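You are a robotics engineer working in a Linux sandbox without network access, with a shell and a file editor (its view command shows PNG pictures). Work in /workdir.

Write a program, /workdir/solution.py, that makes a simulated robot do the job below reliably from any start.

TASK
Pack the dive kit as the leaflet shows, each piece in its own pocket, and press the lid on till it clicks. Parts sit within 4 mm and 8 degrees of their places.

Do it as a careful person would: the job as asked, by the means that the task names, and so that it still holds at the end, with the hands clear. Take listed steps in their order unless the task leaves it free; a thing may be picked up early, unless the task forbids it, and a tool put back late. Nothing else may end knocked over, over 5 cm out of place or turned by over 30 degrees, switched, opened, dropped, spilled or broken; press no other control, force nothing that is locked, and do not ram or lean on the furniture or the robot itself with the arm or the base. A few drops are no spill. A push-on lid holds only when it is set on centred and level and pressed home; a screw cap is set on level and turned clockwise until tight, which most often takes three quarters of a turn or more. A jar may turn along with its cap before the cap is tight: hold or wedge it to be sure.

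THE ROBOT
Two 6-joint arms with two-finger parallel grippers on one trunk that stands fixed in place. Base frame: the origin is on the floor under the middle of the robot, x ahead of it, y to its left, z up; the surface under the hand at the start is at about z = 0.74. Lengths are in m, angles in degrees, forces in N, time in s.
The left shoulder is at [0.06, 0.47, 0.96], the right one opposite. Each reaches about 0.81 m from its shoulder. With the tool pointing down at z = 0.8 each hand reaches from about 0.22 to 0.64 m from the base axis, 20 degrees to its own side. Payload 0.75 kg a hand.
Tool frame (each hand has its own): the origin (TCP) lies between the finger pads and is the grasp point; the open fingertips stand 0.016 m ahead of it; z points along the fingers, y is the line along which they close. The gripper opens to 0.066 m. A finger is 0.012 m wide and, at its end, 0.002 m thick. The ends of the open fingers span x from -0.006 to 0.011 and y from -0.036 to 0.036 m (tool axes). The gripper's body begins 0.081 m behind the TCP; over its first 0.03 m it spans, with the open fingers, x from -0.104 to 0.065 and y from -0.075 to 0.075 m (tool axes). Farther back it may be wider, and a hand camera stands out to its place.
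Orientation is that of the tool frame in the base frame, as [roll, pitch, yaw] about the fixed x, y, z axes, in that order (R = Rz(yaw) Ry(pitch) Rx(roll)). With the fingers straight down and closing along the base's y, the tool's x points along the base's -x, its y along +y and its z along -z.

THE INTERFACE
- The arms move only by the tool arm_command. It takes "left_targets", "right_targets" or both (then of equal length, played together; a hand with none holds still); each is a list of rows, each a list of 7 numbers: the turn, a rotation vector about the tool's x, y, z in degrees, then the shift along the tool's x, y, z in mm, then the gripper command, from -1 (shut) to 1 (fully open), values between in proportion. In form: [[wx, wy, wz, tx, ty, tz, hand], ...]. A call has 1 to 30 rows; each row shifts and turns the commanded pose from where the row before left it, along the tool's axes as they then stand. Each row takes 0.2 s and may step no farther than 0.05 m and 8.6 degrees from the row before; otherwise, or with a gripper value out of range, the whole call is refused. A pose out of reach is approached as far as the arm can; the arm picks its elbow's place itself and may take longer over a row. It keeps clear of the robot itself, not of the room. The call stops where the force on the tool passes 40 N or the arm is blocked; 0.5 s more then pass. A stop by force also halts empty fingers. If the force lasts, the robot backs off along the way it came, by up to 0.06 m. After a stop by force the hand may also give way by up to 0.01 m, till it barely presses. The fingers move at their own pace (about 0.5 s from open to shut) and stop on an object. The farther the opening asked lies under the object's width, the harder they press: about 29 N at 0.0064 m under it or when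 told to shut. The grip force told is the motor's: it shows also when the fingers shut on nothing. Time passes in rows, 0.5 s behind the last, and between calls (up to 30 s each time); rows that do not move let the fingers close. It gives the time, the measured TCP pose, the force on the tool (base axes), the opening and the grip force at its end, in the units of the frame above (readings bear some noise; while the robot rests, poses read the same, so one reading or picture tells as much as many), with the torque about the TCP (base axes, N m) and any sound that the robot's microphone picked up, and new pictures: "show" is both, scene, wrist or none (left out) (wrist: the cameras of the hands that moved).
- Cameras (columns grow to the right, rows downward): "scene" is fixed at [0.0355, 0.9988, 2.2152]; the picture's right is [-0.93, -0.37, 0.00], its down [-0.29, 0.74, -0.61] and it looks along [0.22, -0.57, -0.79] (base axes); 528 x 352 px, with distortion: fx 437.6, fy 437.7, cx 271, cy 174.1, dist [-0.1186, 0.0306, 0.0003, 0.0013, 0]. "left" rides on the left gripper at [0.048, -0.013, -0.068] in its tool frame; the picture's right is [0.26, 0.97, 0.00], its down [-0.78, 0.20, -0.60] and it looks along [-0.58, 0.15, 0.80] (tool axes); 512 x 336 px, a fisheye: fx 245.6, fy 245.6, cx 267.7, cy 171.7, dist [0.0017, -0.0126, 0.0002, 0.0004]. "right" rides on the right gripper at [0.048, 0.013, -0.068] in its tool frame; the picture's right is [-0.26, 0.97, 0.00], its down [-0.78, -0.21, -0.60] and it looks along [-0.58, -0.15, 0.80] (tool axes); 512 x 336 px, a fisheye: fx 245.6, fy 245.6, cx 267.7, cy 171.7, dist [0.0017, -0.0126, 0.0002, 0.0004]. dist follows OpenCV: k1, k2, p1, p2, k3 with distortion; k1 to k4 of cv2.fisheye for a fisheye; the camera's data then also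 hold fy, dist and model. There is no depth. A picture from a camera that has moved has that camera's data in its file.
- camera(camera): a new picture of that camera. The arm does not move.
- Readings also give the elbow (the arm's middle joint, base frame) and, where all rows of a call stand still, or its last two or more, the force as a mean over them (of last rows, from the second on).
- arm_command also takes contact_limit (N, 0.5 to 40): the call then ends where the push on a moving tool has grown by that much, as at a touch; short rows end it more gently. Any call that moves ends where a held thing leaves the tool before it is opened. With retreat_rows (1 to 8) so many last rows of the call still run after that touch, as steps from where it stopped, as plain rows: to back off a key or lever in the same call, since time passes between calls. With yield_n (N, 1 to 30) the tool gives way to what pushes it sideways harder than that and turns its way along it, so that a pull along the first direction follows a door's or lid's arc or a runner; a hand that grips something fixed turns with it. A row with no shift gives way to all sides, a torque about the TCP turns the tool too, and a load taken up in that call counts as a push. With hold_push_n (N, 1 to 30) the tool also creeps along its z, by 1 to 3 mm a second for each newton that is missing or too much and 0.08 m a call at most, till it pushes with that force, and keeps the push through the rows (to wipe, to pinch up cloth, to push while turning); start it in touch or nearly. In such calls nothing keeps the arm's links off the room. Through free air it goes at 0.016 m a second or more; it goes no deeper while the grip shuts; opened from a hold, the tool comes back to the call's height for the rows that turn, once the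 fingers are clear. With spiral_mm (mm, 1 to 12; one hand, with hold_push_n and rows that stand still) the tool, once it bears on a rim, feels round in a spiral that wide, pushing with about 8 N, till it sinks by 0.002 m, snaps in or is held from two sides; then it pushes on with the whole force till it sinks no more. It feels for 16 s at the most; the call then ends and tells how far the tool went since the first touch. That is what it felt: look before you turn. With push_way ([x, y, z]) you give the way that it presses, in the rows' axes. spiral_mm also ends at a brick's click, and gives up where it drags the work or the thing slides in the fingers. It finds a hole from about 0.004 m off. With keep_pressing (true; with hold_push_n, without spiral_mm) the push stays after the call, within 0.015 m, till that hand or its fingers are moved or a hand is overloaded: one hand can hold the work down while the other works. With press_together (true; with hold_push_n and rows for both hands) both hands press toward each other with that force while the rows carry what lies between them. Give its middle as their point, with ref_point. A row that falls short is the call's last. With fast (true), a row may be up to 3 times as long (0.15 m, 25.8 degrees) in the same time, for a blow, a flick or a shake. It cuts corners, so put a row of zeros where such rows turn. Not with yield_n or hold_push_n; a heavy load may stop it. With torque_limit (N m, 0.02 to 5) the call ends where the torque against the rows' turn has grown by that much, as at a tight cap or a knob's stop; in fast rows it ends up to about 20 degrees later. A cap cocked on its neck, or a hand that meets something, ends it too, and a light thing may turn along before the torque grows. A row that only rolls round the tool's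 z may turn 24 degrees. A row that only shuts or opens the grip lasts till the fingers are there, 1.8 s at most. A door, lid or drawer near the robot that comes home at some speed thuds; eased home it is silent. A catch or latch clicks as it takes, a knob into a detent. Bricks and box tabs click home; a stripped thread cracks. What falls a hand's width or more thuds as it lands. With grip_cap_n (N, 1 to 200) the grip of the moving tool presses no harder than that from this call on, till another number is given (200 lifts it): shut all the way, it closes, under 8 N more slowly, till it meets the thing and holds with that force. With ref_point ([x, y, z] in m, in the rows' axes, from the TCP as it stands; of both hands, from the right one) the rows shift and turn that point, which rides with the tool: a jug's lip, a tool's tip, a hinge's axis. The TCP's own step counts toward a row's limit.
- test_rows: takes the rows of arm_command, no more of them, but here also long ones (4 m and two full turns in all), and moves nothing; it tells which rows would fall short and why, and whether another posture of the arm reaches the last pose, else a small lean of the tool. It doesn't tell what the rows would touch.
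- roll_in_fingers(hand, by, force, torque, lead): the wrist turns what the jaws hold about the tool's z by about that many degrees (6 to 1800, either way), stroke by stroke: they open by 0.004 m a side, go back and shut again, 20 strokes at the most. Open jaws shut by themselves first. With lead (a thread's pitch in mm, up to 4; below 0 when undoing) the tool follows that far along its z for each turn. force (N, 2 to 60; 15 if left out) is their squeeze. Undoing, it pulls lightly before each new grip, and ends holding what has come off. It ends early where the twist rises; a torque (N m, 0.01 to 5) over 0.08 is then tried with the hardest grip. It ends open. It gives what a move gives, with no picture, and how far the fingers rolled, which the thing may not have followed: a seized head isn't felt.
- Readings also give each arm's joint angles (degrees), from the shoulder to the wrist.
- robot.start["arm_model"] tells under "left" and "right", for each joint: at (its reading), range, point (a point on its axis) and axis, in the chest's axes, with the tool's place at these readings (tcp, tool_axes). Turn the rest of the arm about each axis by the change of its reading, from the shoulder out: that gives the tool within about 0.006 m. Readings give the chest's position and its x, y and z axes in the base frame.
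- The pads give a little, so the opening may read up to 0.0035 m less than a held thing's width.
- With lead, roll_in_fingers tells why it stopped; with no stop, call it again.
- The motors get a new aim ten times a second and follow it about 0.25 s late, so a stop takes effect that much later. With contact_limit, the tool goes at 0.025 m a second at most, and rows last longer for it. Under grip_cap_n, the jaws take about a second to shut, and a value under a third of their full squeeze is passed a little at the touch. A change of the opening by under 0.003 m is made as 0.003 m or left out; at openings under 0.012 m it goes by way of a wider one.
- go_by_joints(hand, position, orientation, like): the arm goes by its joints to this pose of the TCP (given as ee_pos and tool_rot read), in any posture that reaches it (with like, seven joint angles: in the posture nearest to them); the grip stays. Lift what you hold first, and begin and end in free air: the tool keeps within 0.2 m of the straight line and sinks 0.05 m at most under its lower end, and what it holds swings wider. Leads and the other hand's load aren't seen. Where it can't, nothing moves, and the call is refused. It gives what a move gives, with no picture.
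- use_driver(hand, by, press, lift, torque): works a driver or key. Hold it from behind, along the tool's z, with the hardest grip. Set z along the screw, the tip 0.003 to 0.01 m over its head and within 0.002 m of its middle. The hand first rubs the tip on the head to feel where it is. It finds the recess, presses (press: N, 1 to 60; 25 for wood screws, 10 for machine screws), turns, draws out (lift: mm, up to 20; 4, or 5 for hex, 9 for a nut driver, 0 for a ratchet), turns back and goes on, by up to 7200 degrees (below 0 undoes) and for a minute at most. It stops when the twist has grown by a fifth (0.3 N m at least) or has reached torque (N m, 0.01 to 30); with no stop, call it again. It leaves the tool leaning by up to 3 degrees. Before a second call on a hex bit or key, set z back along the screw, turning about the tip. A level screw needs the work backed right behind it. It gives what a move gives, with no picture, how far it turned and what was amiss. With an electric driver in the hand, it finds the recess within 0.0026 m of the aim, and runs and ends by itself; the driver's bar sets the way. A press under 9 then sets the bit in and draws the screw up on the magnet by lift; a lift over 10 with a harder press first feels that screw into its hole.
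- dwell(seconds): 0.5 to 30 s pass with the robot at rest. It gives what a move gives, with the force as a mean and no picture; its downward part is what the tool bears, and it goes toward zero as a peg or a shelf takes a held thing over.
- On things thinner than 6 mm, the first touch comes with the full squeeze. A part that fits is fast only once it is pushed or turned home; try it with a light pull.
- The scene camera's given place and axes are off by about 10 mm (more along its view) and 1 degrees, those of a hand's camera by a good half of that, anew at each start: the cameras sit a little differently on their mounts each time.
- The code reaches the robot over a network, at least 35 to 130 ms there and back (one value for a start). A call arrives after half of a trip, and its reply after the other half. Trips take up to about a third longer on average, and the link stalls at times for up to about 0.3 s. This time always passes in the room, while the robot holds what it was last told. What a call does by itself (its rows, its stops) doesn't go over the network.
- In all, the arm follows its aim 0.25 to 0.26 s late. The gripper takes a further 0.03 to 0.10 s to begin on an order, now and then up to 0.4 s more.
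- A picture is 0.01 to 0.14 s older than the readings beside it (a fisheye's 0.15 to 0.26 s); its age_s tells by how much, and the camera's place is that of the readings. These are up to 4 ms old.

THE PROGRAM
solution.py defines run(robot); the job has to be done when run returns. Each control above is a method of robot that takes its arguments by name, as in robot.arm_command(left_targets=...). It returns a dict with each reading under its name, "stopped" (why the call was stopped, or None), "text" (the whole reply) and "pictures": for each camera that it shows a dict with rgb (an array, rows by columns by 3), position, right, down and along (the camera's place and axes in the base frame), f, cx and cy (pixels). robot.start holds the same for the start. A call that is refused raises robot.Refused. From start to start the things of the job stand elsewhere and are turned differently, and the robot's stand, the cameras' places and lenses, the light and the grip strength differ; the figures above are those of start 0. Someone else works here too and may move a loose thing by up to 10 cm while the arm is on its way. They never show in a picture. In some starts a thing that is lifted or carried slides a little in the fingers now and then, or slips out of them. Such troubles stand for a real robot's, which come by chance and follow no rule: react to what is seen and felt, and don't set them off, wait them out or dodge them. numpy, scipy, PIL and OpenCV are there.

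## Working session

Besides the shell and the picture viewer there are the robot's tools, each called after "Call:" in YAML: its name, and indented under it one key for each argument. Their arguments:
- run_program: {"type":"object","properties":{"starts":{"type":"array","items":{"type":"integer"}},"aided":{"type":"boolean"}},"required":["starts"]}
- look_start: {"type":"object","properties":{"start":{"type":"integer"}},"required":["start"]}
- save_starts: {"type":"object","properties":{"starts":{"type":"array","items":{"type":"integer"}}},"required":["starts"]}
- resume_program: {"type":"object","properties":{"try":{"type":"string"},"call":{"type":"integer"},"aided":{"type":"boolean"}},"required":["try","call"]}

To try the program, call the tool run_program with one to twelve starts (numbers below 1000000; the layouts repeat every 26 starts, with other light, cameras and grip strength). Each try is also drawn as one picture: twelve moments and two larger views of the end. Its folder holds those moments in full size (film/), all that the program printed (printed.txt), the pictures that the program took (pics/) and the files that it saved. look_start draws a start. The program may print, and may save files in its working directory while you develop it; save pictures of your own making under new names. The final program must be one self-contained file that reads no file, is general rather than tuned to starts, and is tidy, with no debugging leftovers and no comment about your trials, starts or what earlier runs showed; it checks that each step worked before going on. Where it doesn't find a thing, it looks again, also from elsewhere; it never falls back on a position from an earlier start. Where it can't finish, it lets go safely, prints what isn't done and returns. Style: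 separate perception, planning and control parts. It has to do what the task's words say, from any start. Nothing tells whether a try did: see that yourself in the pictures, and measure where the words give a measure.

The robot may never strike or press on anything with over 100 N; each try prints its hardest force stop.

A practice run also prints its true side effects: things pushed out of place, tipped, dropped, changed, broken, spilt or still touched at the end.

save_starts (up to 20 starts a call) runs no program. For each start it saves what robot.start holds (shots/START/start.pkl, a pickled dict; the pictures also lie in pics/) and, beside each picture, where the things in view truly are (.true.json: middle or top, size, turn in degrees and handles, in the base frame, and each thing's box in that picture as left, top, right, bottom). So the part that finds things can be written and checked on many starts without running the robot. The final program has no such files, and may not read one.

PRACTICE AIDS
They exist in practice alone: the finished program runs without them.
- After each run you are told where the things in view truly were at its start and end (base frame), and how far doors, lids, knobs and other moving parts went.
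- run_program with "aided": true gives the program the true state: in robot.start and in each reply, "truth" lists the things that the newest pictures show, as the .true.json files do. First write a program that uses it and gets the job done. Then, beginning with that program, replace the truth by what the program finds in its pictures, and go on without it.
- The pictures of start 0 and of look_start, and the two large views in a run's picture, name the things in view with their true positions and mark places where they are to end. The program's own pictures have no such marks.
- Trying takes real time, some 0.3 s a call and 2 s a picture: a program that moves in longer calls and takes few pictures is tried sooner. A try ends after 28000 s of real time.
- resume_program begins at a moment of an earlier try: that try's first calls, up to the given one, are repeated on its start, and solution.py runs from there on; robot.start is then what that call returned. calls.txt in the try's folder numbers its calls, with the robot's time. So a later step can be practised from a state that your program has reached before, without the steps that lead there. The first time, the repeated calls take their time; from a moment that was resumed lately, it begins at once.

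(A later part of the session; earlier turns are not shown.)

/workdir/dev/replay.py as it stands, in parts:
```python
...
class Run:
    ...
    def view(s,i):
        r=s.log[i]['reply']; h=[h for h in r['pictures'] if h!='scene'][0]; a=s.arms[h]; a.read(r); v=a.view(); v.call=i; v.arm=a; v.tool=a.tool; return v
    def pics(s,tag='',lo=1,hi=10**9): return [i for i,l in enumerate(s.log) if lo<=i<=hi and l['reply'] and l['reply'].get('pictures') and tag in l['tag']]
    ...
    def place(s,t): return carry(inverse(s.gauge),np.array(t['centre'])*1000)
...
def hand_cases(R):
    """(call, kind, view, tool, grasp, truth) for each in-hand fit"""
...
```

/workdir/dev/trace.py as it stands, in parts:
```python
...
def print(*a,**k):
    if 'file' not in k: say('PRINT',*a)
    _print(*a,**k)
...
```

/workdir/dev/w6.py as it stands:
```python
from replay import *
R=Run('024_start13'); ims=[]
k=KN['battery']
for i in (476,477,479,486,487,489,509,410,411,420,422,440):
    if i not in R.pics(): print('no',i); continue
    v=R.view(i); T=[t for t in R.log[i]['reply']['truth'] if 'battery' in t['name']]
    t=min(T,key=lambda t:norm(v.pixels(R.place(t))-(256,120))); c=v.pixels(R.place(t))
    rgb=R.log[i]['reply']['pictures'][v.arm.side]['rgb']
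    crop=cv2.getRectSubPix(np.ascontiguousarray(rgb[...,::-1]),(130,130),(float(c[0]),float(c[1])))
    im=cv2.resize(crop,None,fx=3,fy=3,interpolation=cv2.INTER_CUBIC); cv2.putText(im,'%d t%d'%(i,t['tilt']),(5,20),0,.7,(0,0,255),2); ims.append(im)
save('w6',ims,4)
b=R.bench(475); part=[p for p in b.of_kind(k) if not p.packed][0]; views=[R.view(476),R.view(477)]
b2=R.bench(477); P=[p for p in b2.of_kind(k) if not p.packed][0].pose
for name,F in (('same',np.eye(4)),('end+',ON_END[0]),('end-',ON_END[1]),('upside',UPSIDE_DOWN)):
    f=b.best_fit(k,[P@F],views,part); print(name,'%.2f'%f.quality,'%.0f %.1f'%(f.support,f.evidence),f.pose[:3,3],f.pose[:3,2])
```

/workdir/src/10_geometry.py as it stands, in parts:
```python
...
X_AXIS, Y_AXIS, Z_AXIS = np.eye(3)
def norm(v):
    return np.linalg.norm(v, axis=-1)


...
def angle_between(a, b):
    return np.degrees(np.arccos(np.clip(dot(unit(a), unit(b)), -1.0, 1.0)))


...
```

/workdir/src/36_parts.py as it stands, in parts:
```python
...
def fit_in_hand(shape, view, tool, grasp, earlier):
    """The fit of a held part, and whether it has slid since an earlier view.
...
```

```bash
cd /workdir; cat src/40_motion.py src/44_grasping.py
```

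```text
# ======================================================================
# Planning: clearance, routes and viewpoints
# ======================================================================

POINTING_DOWN = frame(-X_AXIS, Y_AXIS)


def clearance(tools, balls, obstacles, enough=60.0):
    """For each tool pose, the least distance between the balls and the obstacles."""
    centres, radii = balls
    points = carry(tools, centres)
    low, high = points.min((0, 1)), points.max((0, 1))
    result = np.full(len(tools), enough)
    for body, placed in obstacles:
        origin = placed[:3, 3]
        if norm(origin - np.clip(origin, low, high)) < body.extent + radii.max() + enough:
            distance = body.distance((points - origin) @ placed[:3, :3]) - radii
            result = np.minimum(result, distance.min(1))
    return result


def tool_line(kinematics, start, end, step=8.0):
    """Joint values that take the tool along a straight line from start (left out) to end."""
    twist = twist_between(start, end)
    count = int(max(norm(twist[:3]) / step, norm(twist[3:]) / 4)) + 1
    return kinematics.joints(nudge(start, np.outer(np.arange(1, count + 1) / count, twist)))


DETOURS = sorted((np.array([waist, -lift, fold, 0, 0, 0]) for waist in (0, -6, 6, -12, 12)
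                  for lift, fold in ((0, 0), (3, 0), (6, 0), (10, 0), (15, 0), (16, 14), (26, 22))),
                 key=lambda detour: np.abs(detour).sum())


def climb(kinematics, joints, balls, obstacles, wanted):
    """Joint values from a pose straight up until there is room, as far as the arm reaches."""
    tools = raised(kinematics.tool(joints), np.arange(0, 85, 14))
    path = np.vstack([joints, kinematics.joints(tools[1:])])
    reached = 1 + np.cumprod(kinematics.margin(path[1:]) > 0).sum()
    room = clearance(tools[:reached], balls, obstacles, wanted)
    return path[:np.argmax(room > room.max() - 2) + 1]


def crossing(kinematics, start, end, balls, obstacles, wanted):
    """A path in joint space, start left out, that bends up and aside enough to keep its distance."""
    ends = kinematics.tool(np.array([start, end]))
    distance, angle = gap(*ends)
    rows = int(max(distance / 30, angle / 6, np.abs(end - start).max() / 7)) + 1
    share = np.linspace(0, 1, 3 * rows + 1)[1:]
    line = start + np.outer(share, end - start)
    bulge = ramp(np.minimum(share, 1 - share), 0, max(0.25, 1.5 / rows))
    needed = np.minimum(wanted, np.interp(share, (0, 1), clearance(ends, balls, obstacles)) - 3 + 10 * bulge)
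    best, best_spare = line, -np.inf
    for detour in DETOURS:
        path = line + np.outer(bulge, detour)
        if kinematics.margin(path).min() < min(0, kinematics.margin(line).min()):
            continue
        spare = (clearance(kinematics.tool(path), balls, obstacles) - needed).min()
        if spare > best_spare + 0.5:
            best, best_spare = path, spare
        if spare >= 0:
            break
    return best[2::3]


def plan_route(kinematics, start, end, balls, obstacles, wanted=25.0):
    """Joint values, a row apart, that lead up, across and down."""
    up, down = (climb(kinematics, joints, balls, obstacles, wanted) for joints in (start, end))
    return np.vstack([up[1:], crossing(kinematics, up[-1], down[-1], balls, obstacles, wanted), down[-2::-1]])


def tool_orientations(tilts=(15, 30, 45)):
    leans = [np.eye(4)] + [about(Z_AXIS, way) @ about(Y_AXIS, -tilt) @ about(Z_AXIS, -way)
                           for tilt in tilts for way in range(0, 360, 45)]
    return np.array([lean @ about(Z_AXIS, yaw) @ POINTING_DOWN
                     for lean in leans for yaw in range(0, 360, 20)])


ORIENTATIONS = tool_orientations()


def viewpoints(arm, target, distance, obstacles, room, angle=20.0):
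    """Joint values from which the camera has the target at a distance, just ahead of the fingertips.

    The angle is measured from the tool's axis towards the fingers.
    """
    sight = about(Y_AXIS, -angle)[:3, 2]
    tools = ORIENTATIONS.copy()
    tools[:, :3, 3] = target - tools[:, :3, :3] @ (arm.mount[:3, 3] + distance * sight)
    joints = arm.kinematics.joints(tools)
    good = ((arm.kinematics.margin(joints) > 7) & (np.abs(joints[:, 3]) < 80) & (np.abs(joints[:, 5]) < 135)
            & (tools[:, 2, :3] @ sight < -0.5))
    if good.any():
        good[good] = clearance(tools[good], gripper_balls(FULL_OPENING), obstacles, room + 1) > room
    return joints[good]


def most_varied(features, count, first=0):
    """Indices of rows that lie as far from each other as may be."""
    chosen = [first]
    while len(chosen) < min(count, len(features)):
        chosen.append(np.min([norm(features - features[index]) for index in chosen], 0).argmax())
    return chosen


def covering_views(arm, points, targets, distance, obstacles, count, eyes=()):
    """Joint values for views of some targets that show all the points, from other places than eyes."""
    joints = np.vstack([viewpoints(arm, target, farther * distance, obstacles, 33.0)
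                        for target in targets for farther in ((1,) if len(targets) > 3 else (1, 1.25, 1.6))])
    cameras = arm.kinematics.tool(joints) @ arm.mount
    seen = carry(inverse(cameras), points)
    shown = (arm.lens.within(arm.lens.pixels(seen), arm.clear_pixels(FULL_OPENING))
             * ramp(norm(seen), 2 * distance, 0.8 * distance))
    handy = 1 - 0.002 * np.abs(joints - arm.joints).max(1)
    unseen, eyes, chosen = np.ones(len(points)), list(eyes), []
    while len(chosen) < min(count, len(joints)):
        fresh = np.prod([ramp(norm(cameras[:, :3, 3] - eye), -10, 0.8 * distance) for eye in eyes], 0)
        chosen.append((shown @ unseen * handy * fresh).argmax())
        eyes.append(cameras[chosen[-1], :3, 3])
        unseen *= 1 - 0.6 * shown[chosen[-1]]
    return joints[chosen]


# ======================================================================
# Planning: grasps, and regrasps by way of the work board
# ======================================================================

LIFT = 35.0             # a hand comes and goes straight from this far above its grasp
FINGER_ROOM = 8.0       # the fingers open by this much more than the part's width
SKEW_ROOM = 14.0        # and by this much more again where they come at it askew


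@dataclass
class Grasps(Columns):
    """Poses of the tool in a part's frame, with the widths held and how poor the holds are."""
    tool: np.ndarray
    width: np.ndarray
    cost: np.ndarray
    spare: np.ndarray       # how far the fingertips may stray along the part's axes and still hold

    def __len__(self):
        return len(self.cost)

    def skewed(self, shape, axis, angle):
        """The same, turned about an axis through the fingertips and opened wider to make up for it."""
        if not angle:
            return self
        tool = nudge(self.tool @ pose(TIP), (0, 0, 0, *(angle * axis))) @ pose(-TIP)
        square, askew = self.tool[:, :3, 1], tool[:, :3, 1]
        stray = np.abs(askew / dot(askew, square)[:, None] - square) * self.width[:, None] / 2
        width = self.width + SKEW_ROOM
        good = (stray <= self.spare).all(1)
        good[good] = hand_clearance(tool[good], width[good], [(shape, np.eye(4))]) > 2.0
        return Grasps(tool, width, np.where(good, self.cost + 0.4 * abs(angle), np.inf), self.spare)


def opening_for(width):
    return min(width + FINGER_ROOM, FULL_OPENING)


def hand_clearance(tools, widths, obstacles, enough=12.0):
    """clearance for hands that are open for grasps of various widths."""
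    result = np.empty(len(tools))
    for width in np.unique(widths):
        chosen = np.flatnonzero(widths == width)
        for some in np.array_split(chosen, len(chosen) // 500 + 1):
            result[some] = clearance(tools[some], gripper_balls(opening_for(width)), obstacles, enough)
    return result


def tip_places(low, high):
    """Where along one side of a grip the fingertips may go."""
    middle, half = (low + high) / 2, (high - low) / 2
    if half < 4:
        places = [half / 2]
    elif half < 25:
        places = [half - inset for inset in (4.5, 7, 10, 14) if inset < half - 1]
    else:
        places = [offset for offset in (10, 17, 24) if offset <= half - 7]
    return middle + np.array([0.0, *places, *np.negative(places)])


def grasps_at(grip, shape):
    """The grasps at a grip in which nothing of the hand but the fingers' ends meets the part."""
    low, high = np.array(grip.low, float), np.array(grip.high, float)
    across = np.eye(3)[grip.axis]
    tips = np.array(list(itertools.product(*(
        [grip.middle[axis]] if axis == grip.axis else tip_places(low[axis], high[axis])
        for axis in range(3)))))
    flat = across == 0
    insets = np.minimum(tips - low, high - tips)
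    inset, spare = insets[:, flat].min(1), np.maximum(insets - 3, 0.5)
    lever = norm((tips * flat)[:, :2])
    found = []
    for angle, roll in itertools.product(range(0, 360, 5), (0, 180)):
        facing = about(across, angle) @ frame(np.roll(across, 1), across) @ about(Z_AXIS, roll)
        way = facing[:3, 2][flat]
        behind = np.where(way > 0, low[flat], high[flat]) - tips[:, flat]
        depth = np.abs(behind / (way + 1e-9)).min(1)
        cost = grip.cost + 2 * ramp(depth, 14, 3) ** 2 + ramp(inset, 8, 3) + 0.06 * lever
        widths = np.full(len(tips), float(grip.width))
        found.append(Grasps(pose(tips) @ facing @ pose(-TIP), widths, cost, spare)[depth < 20])
    grasps = Grasps.join(found)
    return grasps[hand_clearance(grasps.tool, grasps.width, [(shape, np.eye(4))]) > grip.room]


def posture_cost(kinematics, tools):
    """How awkward it is for an arm to work at the tool poses; infinite where it cannot."""
    joints = kinematics.joints(tools)
    margin = kinematics.margin(joints)
    good = (margin > 1.0) & (np.abs(joints[:, 3]) < 110) & (tools[:, 2, 2] < -0.4)
    good[good] = kinematics.margin(kinematics.joints(raised(tools[good], LIFT))) > 0
    cost = (2 * ramp(margin, 12, 2) ** 2 + 4 * ramp(margin, 3.5, 1) + 2 * ramp(joints[:, 4], 30, 8) ** 2
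            + ramp(joints[:, 2], 55, 25) + 4 * ramp(joints[:, 2], 42, 22) ** 2
            + ramp(np.abs(joints[:, 3]), 50, 110) + (1 + tools[:, 2, 2]))
    return np.where(good, cost, np.inf)


def crowding_cost(room):
    return np.where(room > 1.0, 2.5 * ramp(room, 5, 1) ** 2 + 0.5 * ramp(room, 12, 4), np.inf)


@dataclass
class Pickup:
    arm: object
    tool: np.ndarray        # where the tool goes, in the part's frame
    width: float
    opening: float
    skew: float             # about the vertical, from a square grasp to this one


class Transfer:
    """Plans how a part gets to its goal: directly, or by being put down and taken anew.

    The goal is a stack of acceptable poses of the part, each with a cost.
    """

    REGRASP = 7.0
    SKEWS = (0, 8, -8, 15, -15, 22, -22, 30, -30)
    SPOTS = [(x, -146) for x in (-70, -30, 0, 30, 60, 90, 130, 180, 250)] + [(200, -100), (310, -100)]
    LID_SPOTS = [(x, y) for x in (-270, -330) for y in (-90, -30)]

    def __init__(self, part, goals, goal_costs, arms, bench):
        kind = part.kind
        self.kind, self.arms, self.obstacles = kind, arms, bench.obstacles(part)
        self.goals, self.goal_costs = goals, goal_costs
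        self.grasps = Grasps.join(grasps_at(grip, kind.shape) for grip in kind.grips)
        self.finish = [self.at_poses(arm, goals, goal_costs, self.grasps)[0] for arm in arms]
        self.sites, self.site_rests = self.free_sites(bench.frame, bench.blocked)
        self.site_costs = np.where(self.site_rests < kind.usual_rests, 0.0, 3.0) + self.REGRASP
        self.to_go = self.onward(self.finish)
        self.widenings = 0

    def free_sites(self, case, blocked):
        """Poses in which the part can lie on the board clear of everything, and their rests."""
        sites, rests = [], []
        others = [(body, placed) for body, placed in self.obstacles if body not in (TABLE, BOARD)]
        for index, rest in enumerate(self.kind.rests):
            period = 360 / self.kind.folds if abs(rest[2, 2]) > 0.9 else 360
            turned = about(Z_AXIS, np.arange(0, period, 15)) @ rest
            height = BOARD_TOP - FOAM_TOP - self.kind.shape.bottom(rest)
            spots = self.LID_SPOTS if self.kind is LID else self.SPOTS
            poses = np.concatenate([case @ pose((x, y, height)) @ turned for x, y in spots])
            free = poses[clearance(poses, self.kind.shape.balls, others, 12.0) > 8.0]
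            for place in blocked:
                free = free[norm(free[:, :2, 3] - place[:2]) > 20]
            sites.append(free)
            rests.append(np.full(len(free), index))
        return np.concatenate(sites), np.concatenate(rests)

    def at_poses(self, arm, poses, costs, grasps):
        """For each grasp, the least cost of having the part at one of the poses, and which one."""
        tools = (poses[:, None] @ grasps.tool).reshape(-1, 4, 4)
        total = np.full(len(tools), np.inf)
        downward = tools[:, 2, 2] < -0.4
        total[downward] = posture_cost(arm.kinematics, tools[downward])
        total = total.reshape(len(poses), -1) + costs[:, None]
        tools = tools.reshape(len(poses), -1, 4, 4)
        return self.least_clear(total, lambda rows, columns: (tools[rows, columns], grasps.width[columns]))

    def least_clear(self, costs, hands):
        """Least cost and its row for each column, checking only the likely rows for collisions."""
        best, best_rows = np.full(costs.shape[1], np.inf), np.zeros(costs.shape[1], int)
        for done in range(len(costs)):
            columns = np.flatnonzero(costs.min(0) < best)
            if not len(columns) or (done >= 5 and done * len(columns) > 600):
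                break
            rows = costs[:, columns].argmin(0)
            total = costs[rows, columns] + crowding_cost(hand_clearance(*hands(rows, columns), self.obstacles))
            costs[rows, columns] = np.inf
            better = total < best[columns]
            best[columns[better]], best_rows[columns[better]] = total[better], rows[better]
        return best, best_rows

    def at_sites(self, arm, grasps):
        """Posture costs and twins for all sites (rows) and grasps (columns)."""
        costs = np.full((len(self.sites), len(grasps)), np.inf, np.float32)
        twins = np.zeros(costs.shape, np.int8)
        for rest in np.unique(self.site_rests):
            rows = np.flatnonzero(self.site_rests == rest)
            for index, twin in enumerate(self.kind.twins):
                tools = self.sites[rows[0]] @ twin @ grasps.tool
                columns = np.flatnonzero((tools[:, 2, 2] < -0.4) & (np.abs(tools[:, 2, 1]) < 0.25))
                room = hand_clearance(tools[columns], grasps.width[columns],
                                      [(TABLE, pose((0, 0, FOAM_TOP + BOARD_TOP - TABLE_TOP)))])
                columns = columns[room > 1.0]
                tools = (self.sites[rows, None] @ (twin @ grasps.tool[columns])).reshape(-1, 4, 4)
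                cost = posture_cost(arm.kinematics, tools) + 8 * np.abs(tools[:, 2, 1])
                block = np.ix_(rows, columns)
                cost = cost.reshape(len(rows), len(columns))
                twins[block] = np.where(cost < costs[block], index, twins[block])
                costs[block] = np.minimum(cost, costs[block])
        return costs, twins

    def site_hands(self, grasps, twins, sites, chosen):
        poses = self.sites[sites] @ self.kind.twins[twins[sites, chosen]]
        return poses @ grasps.tool[chosen], grasps.width[chosen]

    def onward(self, holding):
        """Cost to go from lying at each site, given that from each arm's each grasp."""
        result = np.full(len(self.sites), np.inf)
        for arm, onward in zip(self.arms, holding):
            useful = np.isfinite(onward)
            grasps = self.grasps[useful]
            costs, twins = self.at_sites(arm, grasps)
            result = np.minimum(result, self.least_clear(
                (costs + grasps.cost + onward[useful]).T,
                lambda chosen, sites: self.site_hands(grasps, twins, sites, chosen))[0])
        return result + self.site_costs

    def by_sites(self, arm, grasps):
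        """For each grasp, the cost to go by way of its best site, and the part's pose there."""
        costs, twins = self.at_sites(arm, grasps)
        best, sites = self.least_clear(costs + self.to_go[:, None],
                                       lambda sites, chosen: self.site_hands(grasps, twins, sites, chosen))
        return best, self.sites[sites] @ self.kind.twins[twins[sites, np.arange(len(grasps))]]

    def widen(self):
        """Allow for one more regrasp; False once that has been done often enough."""
        self.widenings += 1
        if self.widenings > 3 or not np.isfinite(self.to_go).any():
            return False
        some = np.arange(len(self.grasps))[self.grasps.cost < np.quantile(self.grasps.cost, 0.6)]
        holding = [np.full(len(self.grasps), np.inf) for _ in self.arms]
        for arm, costs in zip(self.arms, holding):
            costs[some] = self.by_sites(arm, self.grasps[some])[0]
        self.to_go = np.minimum(self.to_go, self.onward(holding))
        return True

    def first_grasp(self, placed, shunned=()):
        """The best way to take the part where it lies, if any; shunned tool poses cost more."""
        best, least = None, np.inf
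        poses = placed @ self.kind.twins
        for skew in self.SKEWS:
            if least < 0.4 * abs(skew) + self.REGRASP + 3:
                break
            grasps = self.grasps.skewed(self.kind.shape, placed[2, :3], skew)
            for arm, finish in zip(self.arms, self.finish):
                costs, twins = self.at_poses(arm, poses, np.zeros(len(poses)), grasps)
                tools = poses[twins] @ grasps.tool
                costs += grasps.cost + 3 * np.abs(tools[:, 2, 1])
                for tool in shunned:
                    costs += 3 * ramp(gap(tool, tools)[1], 25, 5)
                chosen = np.flatnonzero(np.isfinite(costs))
                if not len(chosen):
                    continue
                onward = self.by_sites(arm, self.grasps[chosen])[0]
                costs = costs[chosen] + (onward if skew else np.minimum(finish[chosen], onward))
                if costs.min() < least:
                    least, index = costs.min(), chosen[costs.argmin()]
                    best = Pickup(arm, inverse(placed) @ tools[index], self.grasps.width[index],
                                  opening_for(grasps.width[index]), skew)
        return self.first_grasp(placed, shunned) if best is None and self.widen() else best

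    def steadying_grasp(self, placed, way):
        """The best way to take a round part where it stands so that the fingers shut along a way."""
        poses = pose(placed[:3, 3]) @ about(Z_AXIS, heading(way) + np.array([75, 90, 105, -75, -90, -105]))
        options = []
        for arm in self.arms:
            costs, turns = self.at_poses(arm, poses, np.tile((0.5, 0.0, 0.5), 2), self.grasps)
            index = (costs + self.grasps.cost).argmin()
            tool, width = poses[turns[index]] @ self.grasps.tool[index], self.grasps.width[index]
            options.append((costs[index], Pickup(arm, inverse(placed) @ tool, width, opening_for(width), 0)))
        cost, best = min(options, key=lambda option: option[0])
        return best if np.isfinite(cost) else None

    def next_place(self, arm, grasp, width, to_goal=True):
        """The pose to bring the part to from a grasp, if any, and whether that is a goal."""
        held = Grasps(grasp[None], np.array([width]), np.zeros(1), np.zeros((1, 3)))
        (direct,), (goal,) = self.at_poses(arm, self.goals, self.goal_costs, held)
        (indirect,), (site,) = self.by_sites(arm, held)
        if to_goal and direct < indirect:
            return self.goals[goal], True
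        if np.isfinite(indirect):
            return site, False
        return self.next_place(arm, grasp, width, to_goal) if self.widen() else (None, False)


def release_poses(kind, seat):
    """Poses from which a part that is let go slides into its seat, and their costs."""
    depth = FOAM_TOP - kind.shape.bottom(seat)
    drops = [0] if kind.lead or kind is LID else [drop for drop in (0, 3, 6, 9) if drop < depth - 5]
    tilts = (0, -4, 4, -7, 7, -10, 10) if 42 < kind.shape.size[1] < 100 else (0,)
    foot = pose((0, 0, kind.shape.low[2]))
    poses, costs = [], []
    for drop, tilt in itertools.product(drops, tilts):
        tilted = seat @ foot @ about(X_AXIS, tilt) @ inverse(foot)
        poses.append(raised(tilted, kind.shape.bottom(seat) + drop - kind.shape.bottom(tilted)) @ kind.twins)
        costs += [0.15 * drop + 0.3 * abs(tilt)] * kind.folds
    return np.concatenate(poses), np.array(costs)


def squared_up(grasp, planned):
    """A grasp as reached, after the shutting fingers have centred the part and turned it square."""
    x, _, z, lean, swing, _ = twist_between(np.eye(4), inverse(planned @ pose(TIP)) @ grasp @ pose(TIP))
    return planned @ pose(TIP) @ pose((x, 0, z), (np.clip(lean, -3, 3), swing, 0)) @ pose(-TIP)
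```

```bash
cd /workdir/dev; cat > x1.py <<'EOF'
from replay import *
import os
# first bring_over view of every pick, judged from the grasp as taken
tot=0
for d in sorted(glob.glob('/workdir/runs/0[12]*')):
    run=os.path.basename(d)
    if not os.path.exists(d+'/log.pkl') or not any(run.startswith(p) for p in sys.argv[1:]): continue
    try: R=Run(run); H=hand_cases(R)
    except Exception as e: print(run,'skip',e); continue
    for a,b in zip(H,H[1:]):
        if 'pick' not in R.log[a[0]]['tag'] or 'bring_over' not in R.log[b[0]]['tag'] or a[1] is not b[1] or b[5] is None: continue
        k,grasp=a[1],a[4]; ref=R.view(R.pics('pick',hi=a[0]-1)[-1]); _,_,v,tool,g2,t=b
        f,s=fit_in_hand(k.shape,v,tool,grasp,ref); f2,s2=fit_in_hand(k.shape,v,tool,g2,ref if np.allclose(g2,grasp) else a[2])
        def err(P): return norm(P[:3,3]-R.place(t)),angle_between(P[:3,2],Z_AXIS)-t['tilt']
        tot+=1
        if s or s2 or not np.allclose(g2,grasp) or err(f.pose)[0]>2.5 or abs(err(f.pose)[1])>4:
            print(run,b[0],k.name,'first-check slid' if not np.allclose(g2,grasp) else '','| new',s,'q%.2f %.1f %.0f'%(f.quality,*err(f.pose)),'| old',s2,'q%.2f %.1f %.0f'%(f2.quality,*err(f2.pose)),flush=True)
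print(tot)
EOF
(python x1.py 019 020 021 > /tmp/a.txt 2>&1 &  python x1.py 023 024 > /tmp/b.txt 2>&1; wait); cat /tmp/a.txt /tmp/b.txt
```

```text
019_start26 441 red filter  | new False q0.85 5.1 0 | old False q0.85 5.1 0
019_start35 124 screw  | new False q0.55 2.9 0 | old False q0.55 2.9 0
021_start5 370 purple filter  | new False q0.78 5.7 1 | old False q0.78 5.7 1
021_start5 443 orange filter  | new True q0.89 0.6 -0 | old True q0.89 0.6 -0
126
023_start0 236 buckle  | new True q0.82 1.7 4 | old True q0.82 1.7 4
023_start4 64 housing  | new False q0.83 3.0 -0 | old False q0.83 3.0 -0
023_start4 320 buckle  | new False q0.87 2.6 -2 | old False q0.87 2.6 -2
023_start4 540 battery  | new False q0.88 2.6 -1 | old False q0.88 2.6 -1
023_start4 752 lid  | new False q0.65 6.8 -0 | old False q0.65 6.8 -0
023_start6 439 orange filter  | new True q0.86 1.9 -0 | old True q0.86 1.9 -0
024_start11 540 battery first-check slid | new False q0.88 0.8 -1 | old False q0.48 5.8 -3
024_start13 321 purple filter first-check slid | new False q0.83 0.6 0 | old False q0.91 4.8 -11
024_start13 490 battery  | new False q0.62 1.1 -178 | old False q0.62 1.1 -178
024_start14 498 battery first-check slid | new False q0.88 0.5 0 | old False q0.79 8.4 -4
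024_start9 371 red filter  | new False q0.86 4.2 -1 | old False q0.86 4.2 -1
024_start9 438 purple filter  | new False q0.86 5.7 0 | old False q0.86 5.7 0
024_start9 473 orange filter  | new False q0.81 5.5 -0 | old False q0.81 5.5 -0
226
```

```bash
cd /workdir/dev; python w6.py; grep -n -A22 "== battery" ../runs/024_start13/trace.txt | cut -c1-170 | sed -n 1,75p
```

```text
same 0.76 73 33.7 [ 576.74 -535.25  756.47] [-0.09  1.   -0.  ]
end+ 0.62 70 22.0 [ 576.83 -534.62  757.04] [-0. -0. -1.]
end- 0.70 70 27.8 [ 576.83 -534.61  757.14] [0. 0. 1.]
upside 0.76 73 33.7 [ 576.75 -535.35  756.47] [ 0.09 -1.    0.  ]
153: 409 == battery
154- 411   seen True 0.95 0s [340 -62 -23] err[ 0.3 -0.6  0. ] yaw0.3 tilt0/0
155- 411   pick right w11 tilt25 margin24 tip [0.  0.  6.5] 
156- 414   confirm True err[ 0.9 -0.5 -0.1] yaw0.1 tilt0/0
157- 421     hand q0.50 shown0.60  w-1.1 [ 0.1 -0.3 -0.  -0.7  0.  -0.4] err[ 1.3 -0.3  0.3] yaw0.5 tilt0/0
158- 421   to [-22 -14   1] tilt0/25
159- 423     hand q0.75 shown0.50  w-1.1 [ 0.2 -0.2 -0.2 -0.4  0.1 -0.2] err[-0.3 -0.8 -0.8] yaw-0.2 tilt1/1
160- 437     lower left 0.9 [ 0.3  0.5 -0.9  0.2 -0.3  0.1]
161- 437     insert True (0, 0, 0)
162- 440   seat battery 1 q0.91 shown1.00 off [0.  0.3 0.8] err[0.  0.3 0.8] yaw-0.3 tilt0/0
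163- 440   done cpu 14s clock 926 real 841
164: 440 == battery
165- 442   seen True 0.90 0s [421 -30 -22] err[ 0.3 -0.8  0.8] yaw-0.5 tilt0/0
166- 442   pick right w11 tilt15 margin42 tip [-0.   0.   6.5] 
167- 444   confirm True err[ 0.7 -0.8  1. ] yaw-0.5 tilt1/0
168- 452     hand q0.65 shown0.52  w-1.1 [ 0.3 -0.1  0.   0.1  0.5 -0. ] err[ 0.9 -1.1  0.8] yaw-0.2 tilt1/1
169- 452   to [  6 -14  -2] tilt0/15
170- 456     hand q0.81 shown0.55  w-1.1 [ 0.4 -0.1 -0.2 -0.2  0.4 -0.2] err[-0.2 -0.4  0.8] yaw-0.1 tilt0/1
171- 472     lower left 0.7 [-0.7 -0.6 -0.7 -0.2  0.1 -0.2]
172- 472     insert True (0, 0, 0)
173- 475   seat battery 1 q0.91 shown0.89 off [0.2 0.1 1.2] err[0.2 0.1 1.2] yaw-0.1 tilt1/0
174- 475   done cpu 13s clock 998 real 904
175: 475 == battery
176- 477   seen True 0.76 1s [523 107 -32] err[ 0.2 -0.9  0.5] yaw0.0 tilt90/90
177- 477   pick right w11 tilt50 margin16 tip [-0.  -0.   6.5] 
178- 480   confirm True err[ 0.5 -1.9  0.9] yaw0.0 tilt90/90
179- 487     hand q0.59 shown0.61  w-1.1 [-0.1 -0.1 -0.3 -0.1  0.4 -0.1] err[ 0.1 -1.1  1.1] yaw0.0 tilt90/90
180- 487   to [ 34 -14   1] tilt0/40
181- 490     hand q0.62 shown0.67  w-1.1 [ 0.1 -0.2 -0.3 -0.2 -0.5  0.1] err[-0.1 -0.8  0.8] yaw0.0 tilt1/179 <<<
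182- 506     lower left -0.8 [ 0.9  0.1  0.8  0.3 -0.4 -0.2]
183- 506     insert True (0, 0, 0)
184- 509   seat battery 1 q0.91 shown0.89 off [-0.8 -0.6  1.3] err[ 0.2 -0.5  1.3] yaw0.0 tilt2/180 <<<
185- 509   done cpu 14s clock 1068 real 968
186- 509 == screw
187- 511   seen True 0.96 0s [ 249 -144  -27] err[-0.1 -0.5  0.3] yaw0.0 tilt90/90
188- 511   pick right w25 tilt38 margin17 tip [-0. -0. 18.] 
189- 514   confirm True err[ 0.8 -0.1  0.2] yaw0.0 tilt90/90
190- 520 PRINT Setback: a pose was out of reach
191- 522 recovered; holding False
192- 524   seen True 0.91 0s [ 249 -144  -27] err[ 0.3 -0.6 -0. ] yaw0.0 tilt90/90
193- 524   pick right w25 tilt38 margin18 tip [ 0. -0. 18.] 
194- 526   confirm True err[ 0.4  0.1 -0.2] yaw0.0 tilt90/90
195- 537     hand q0.86 shown0.87  w-1.1 [ 0.1 -0.2  0.3  0.1 -0.1 -0.1] err[-0.   0.3 -0.2] yaw0.0 tilt90/90
196- 537   to [118  68  -5] tilt0/65
197- 540     hand q0.75 shown0.87  w-1.1 [-0.  -0.2  0.2  0.  -0.1  0.1] err[ 0.2 -0.2  1.6] yaw0.0 tilt0/1
```

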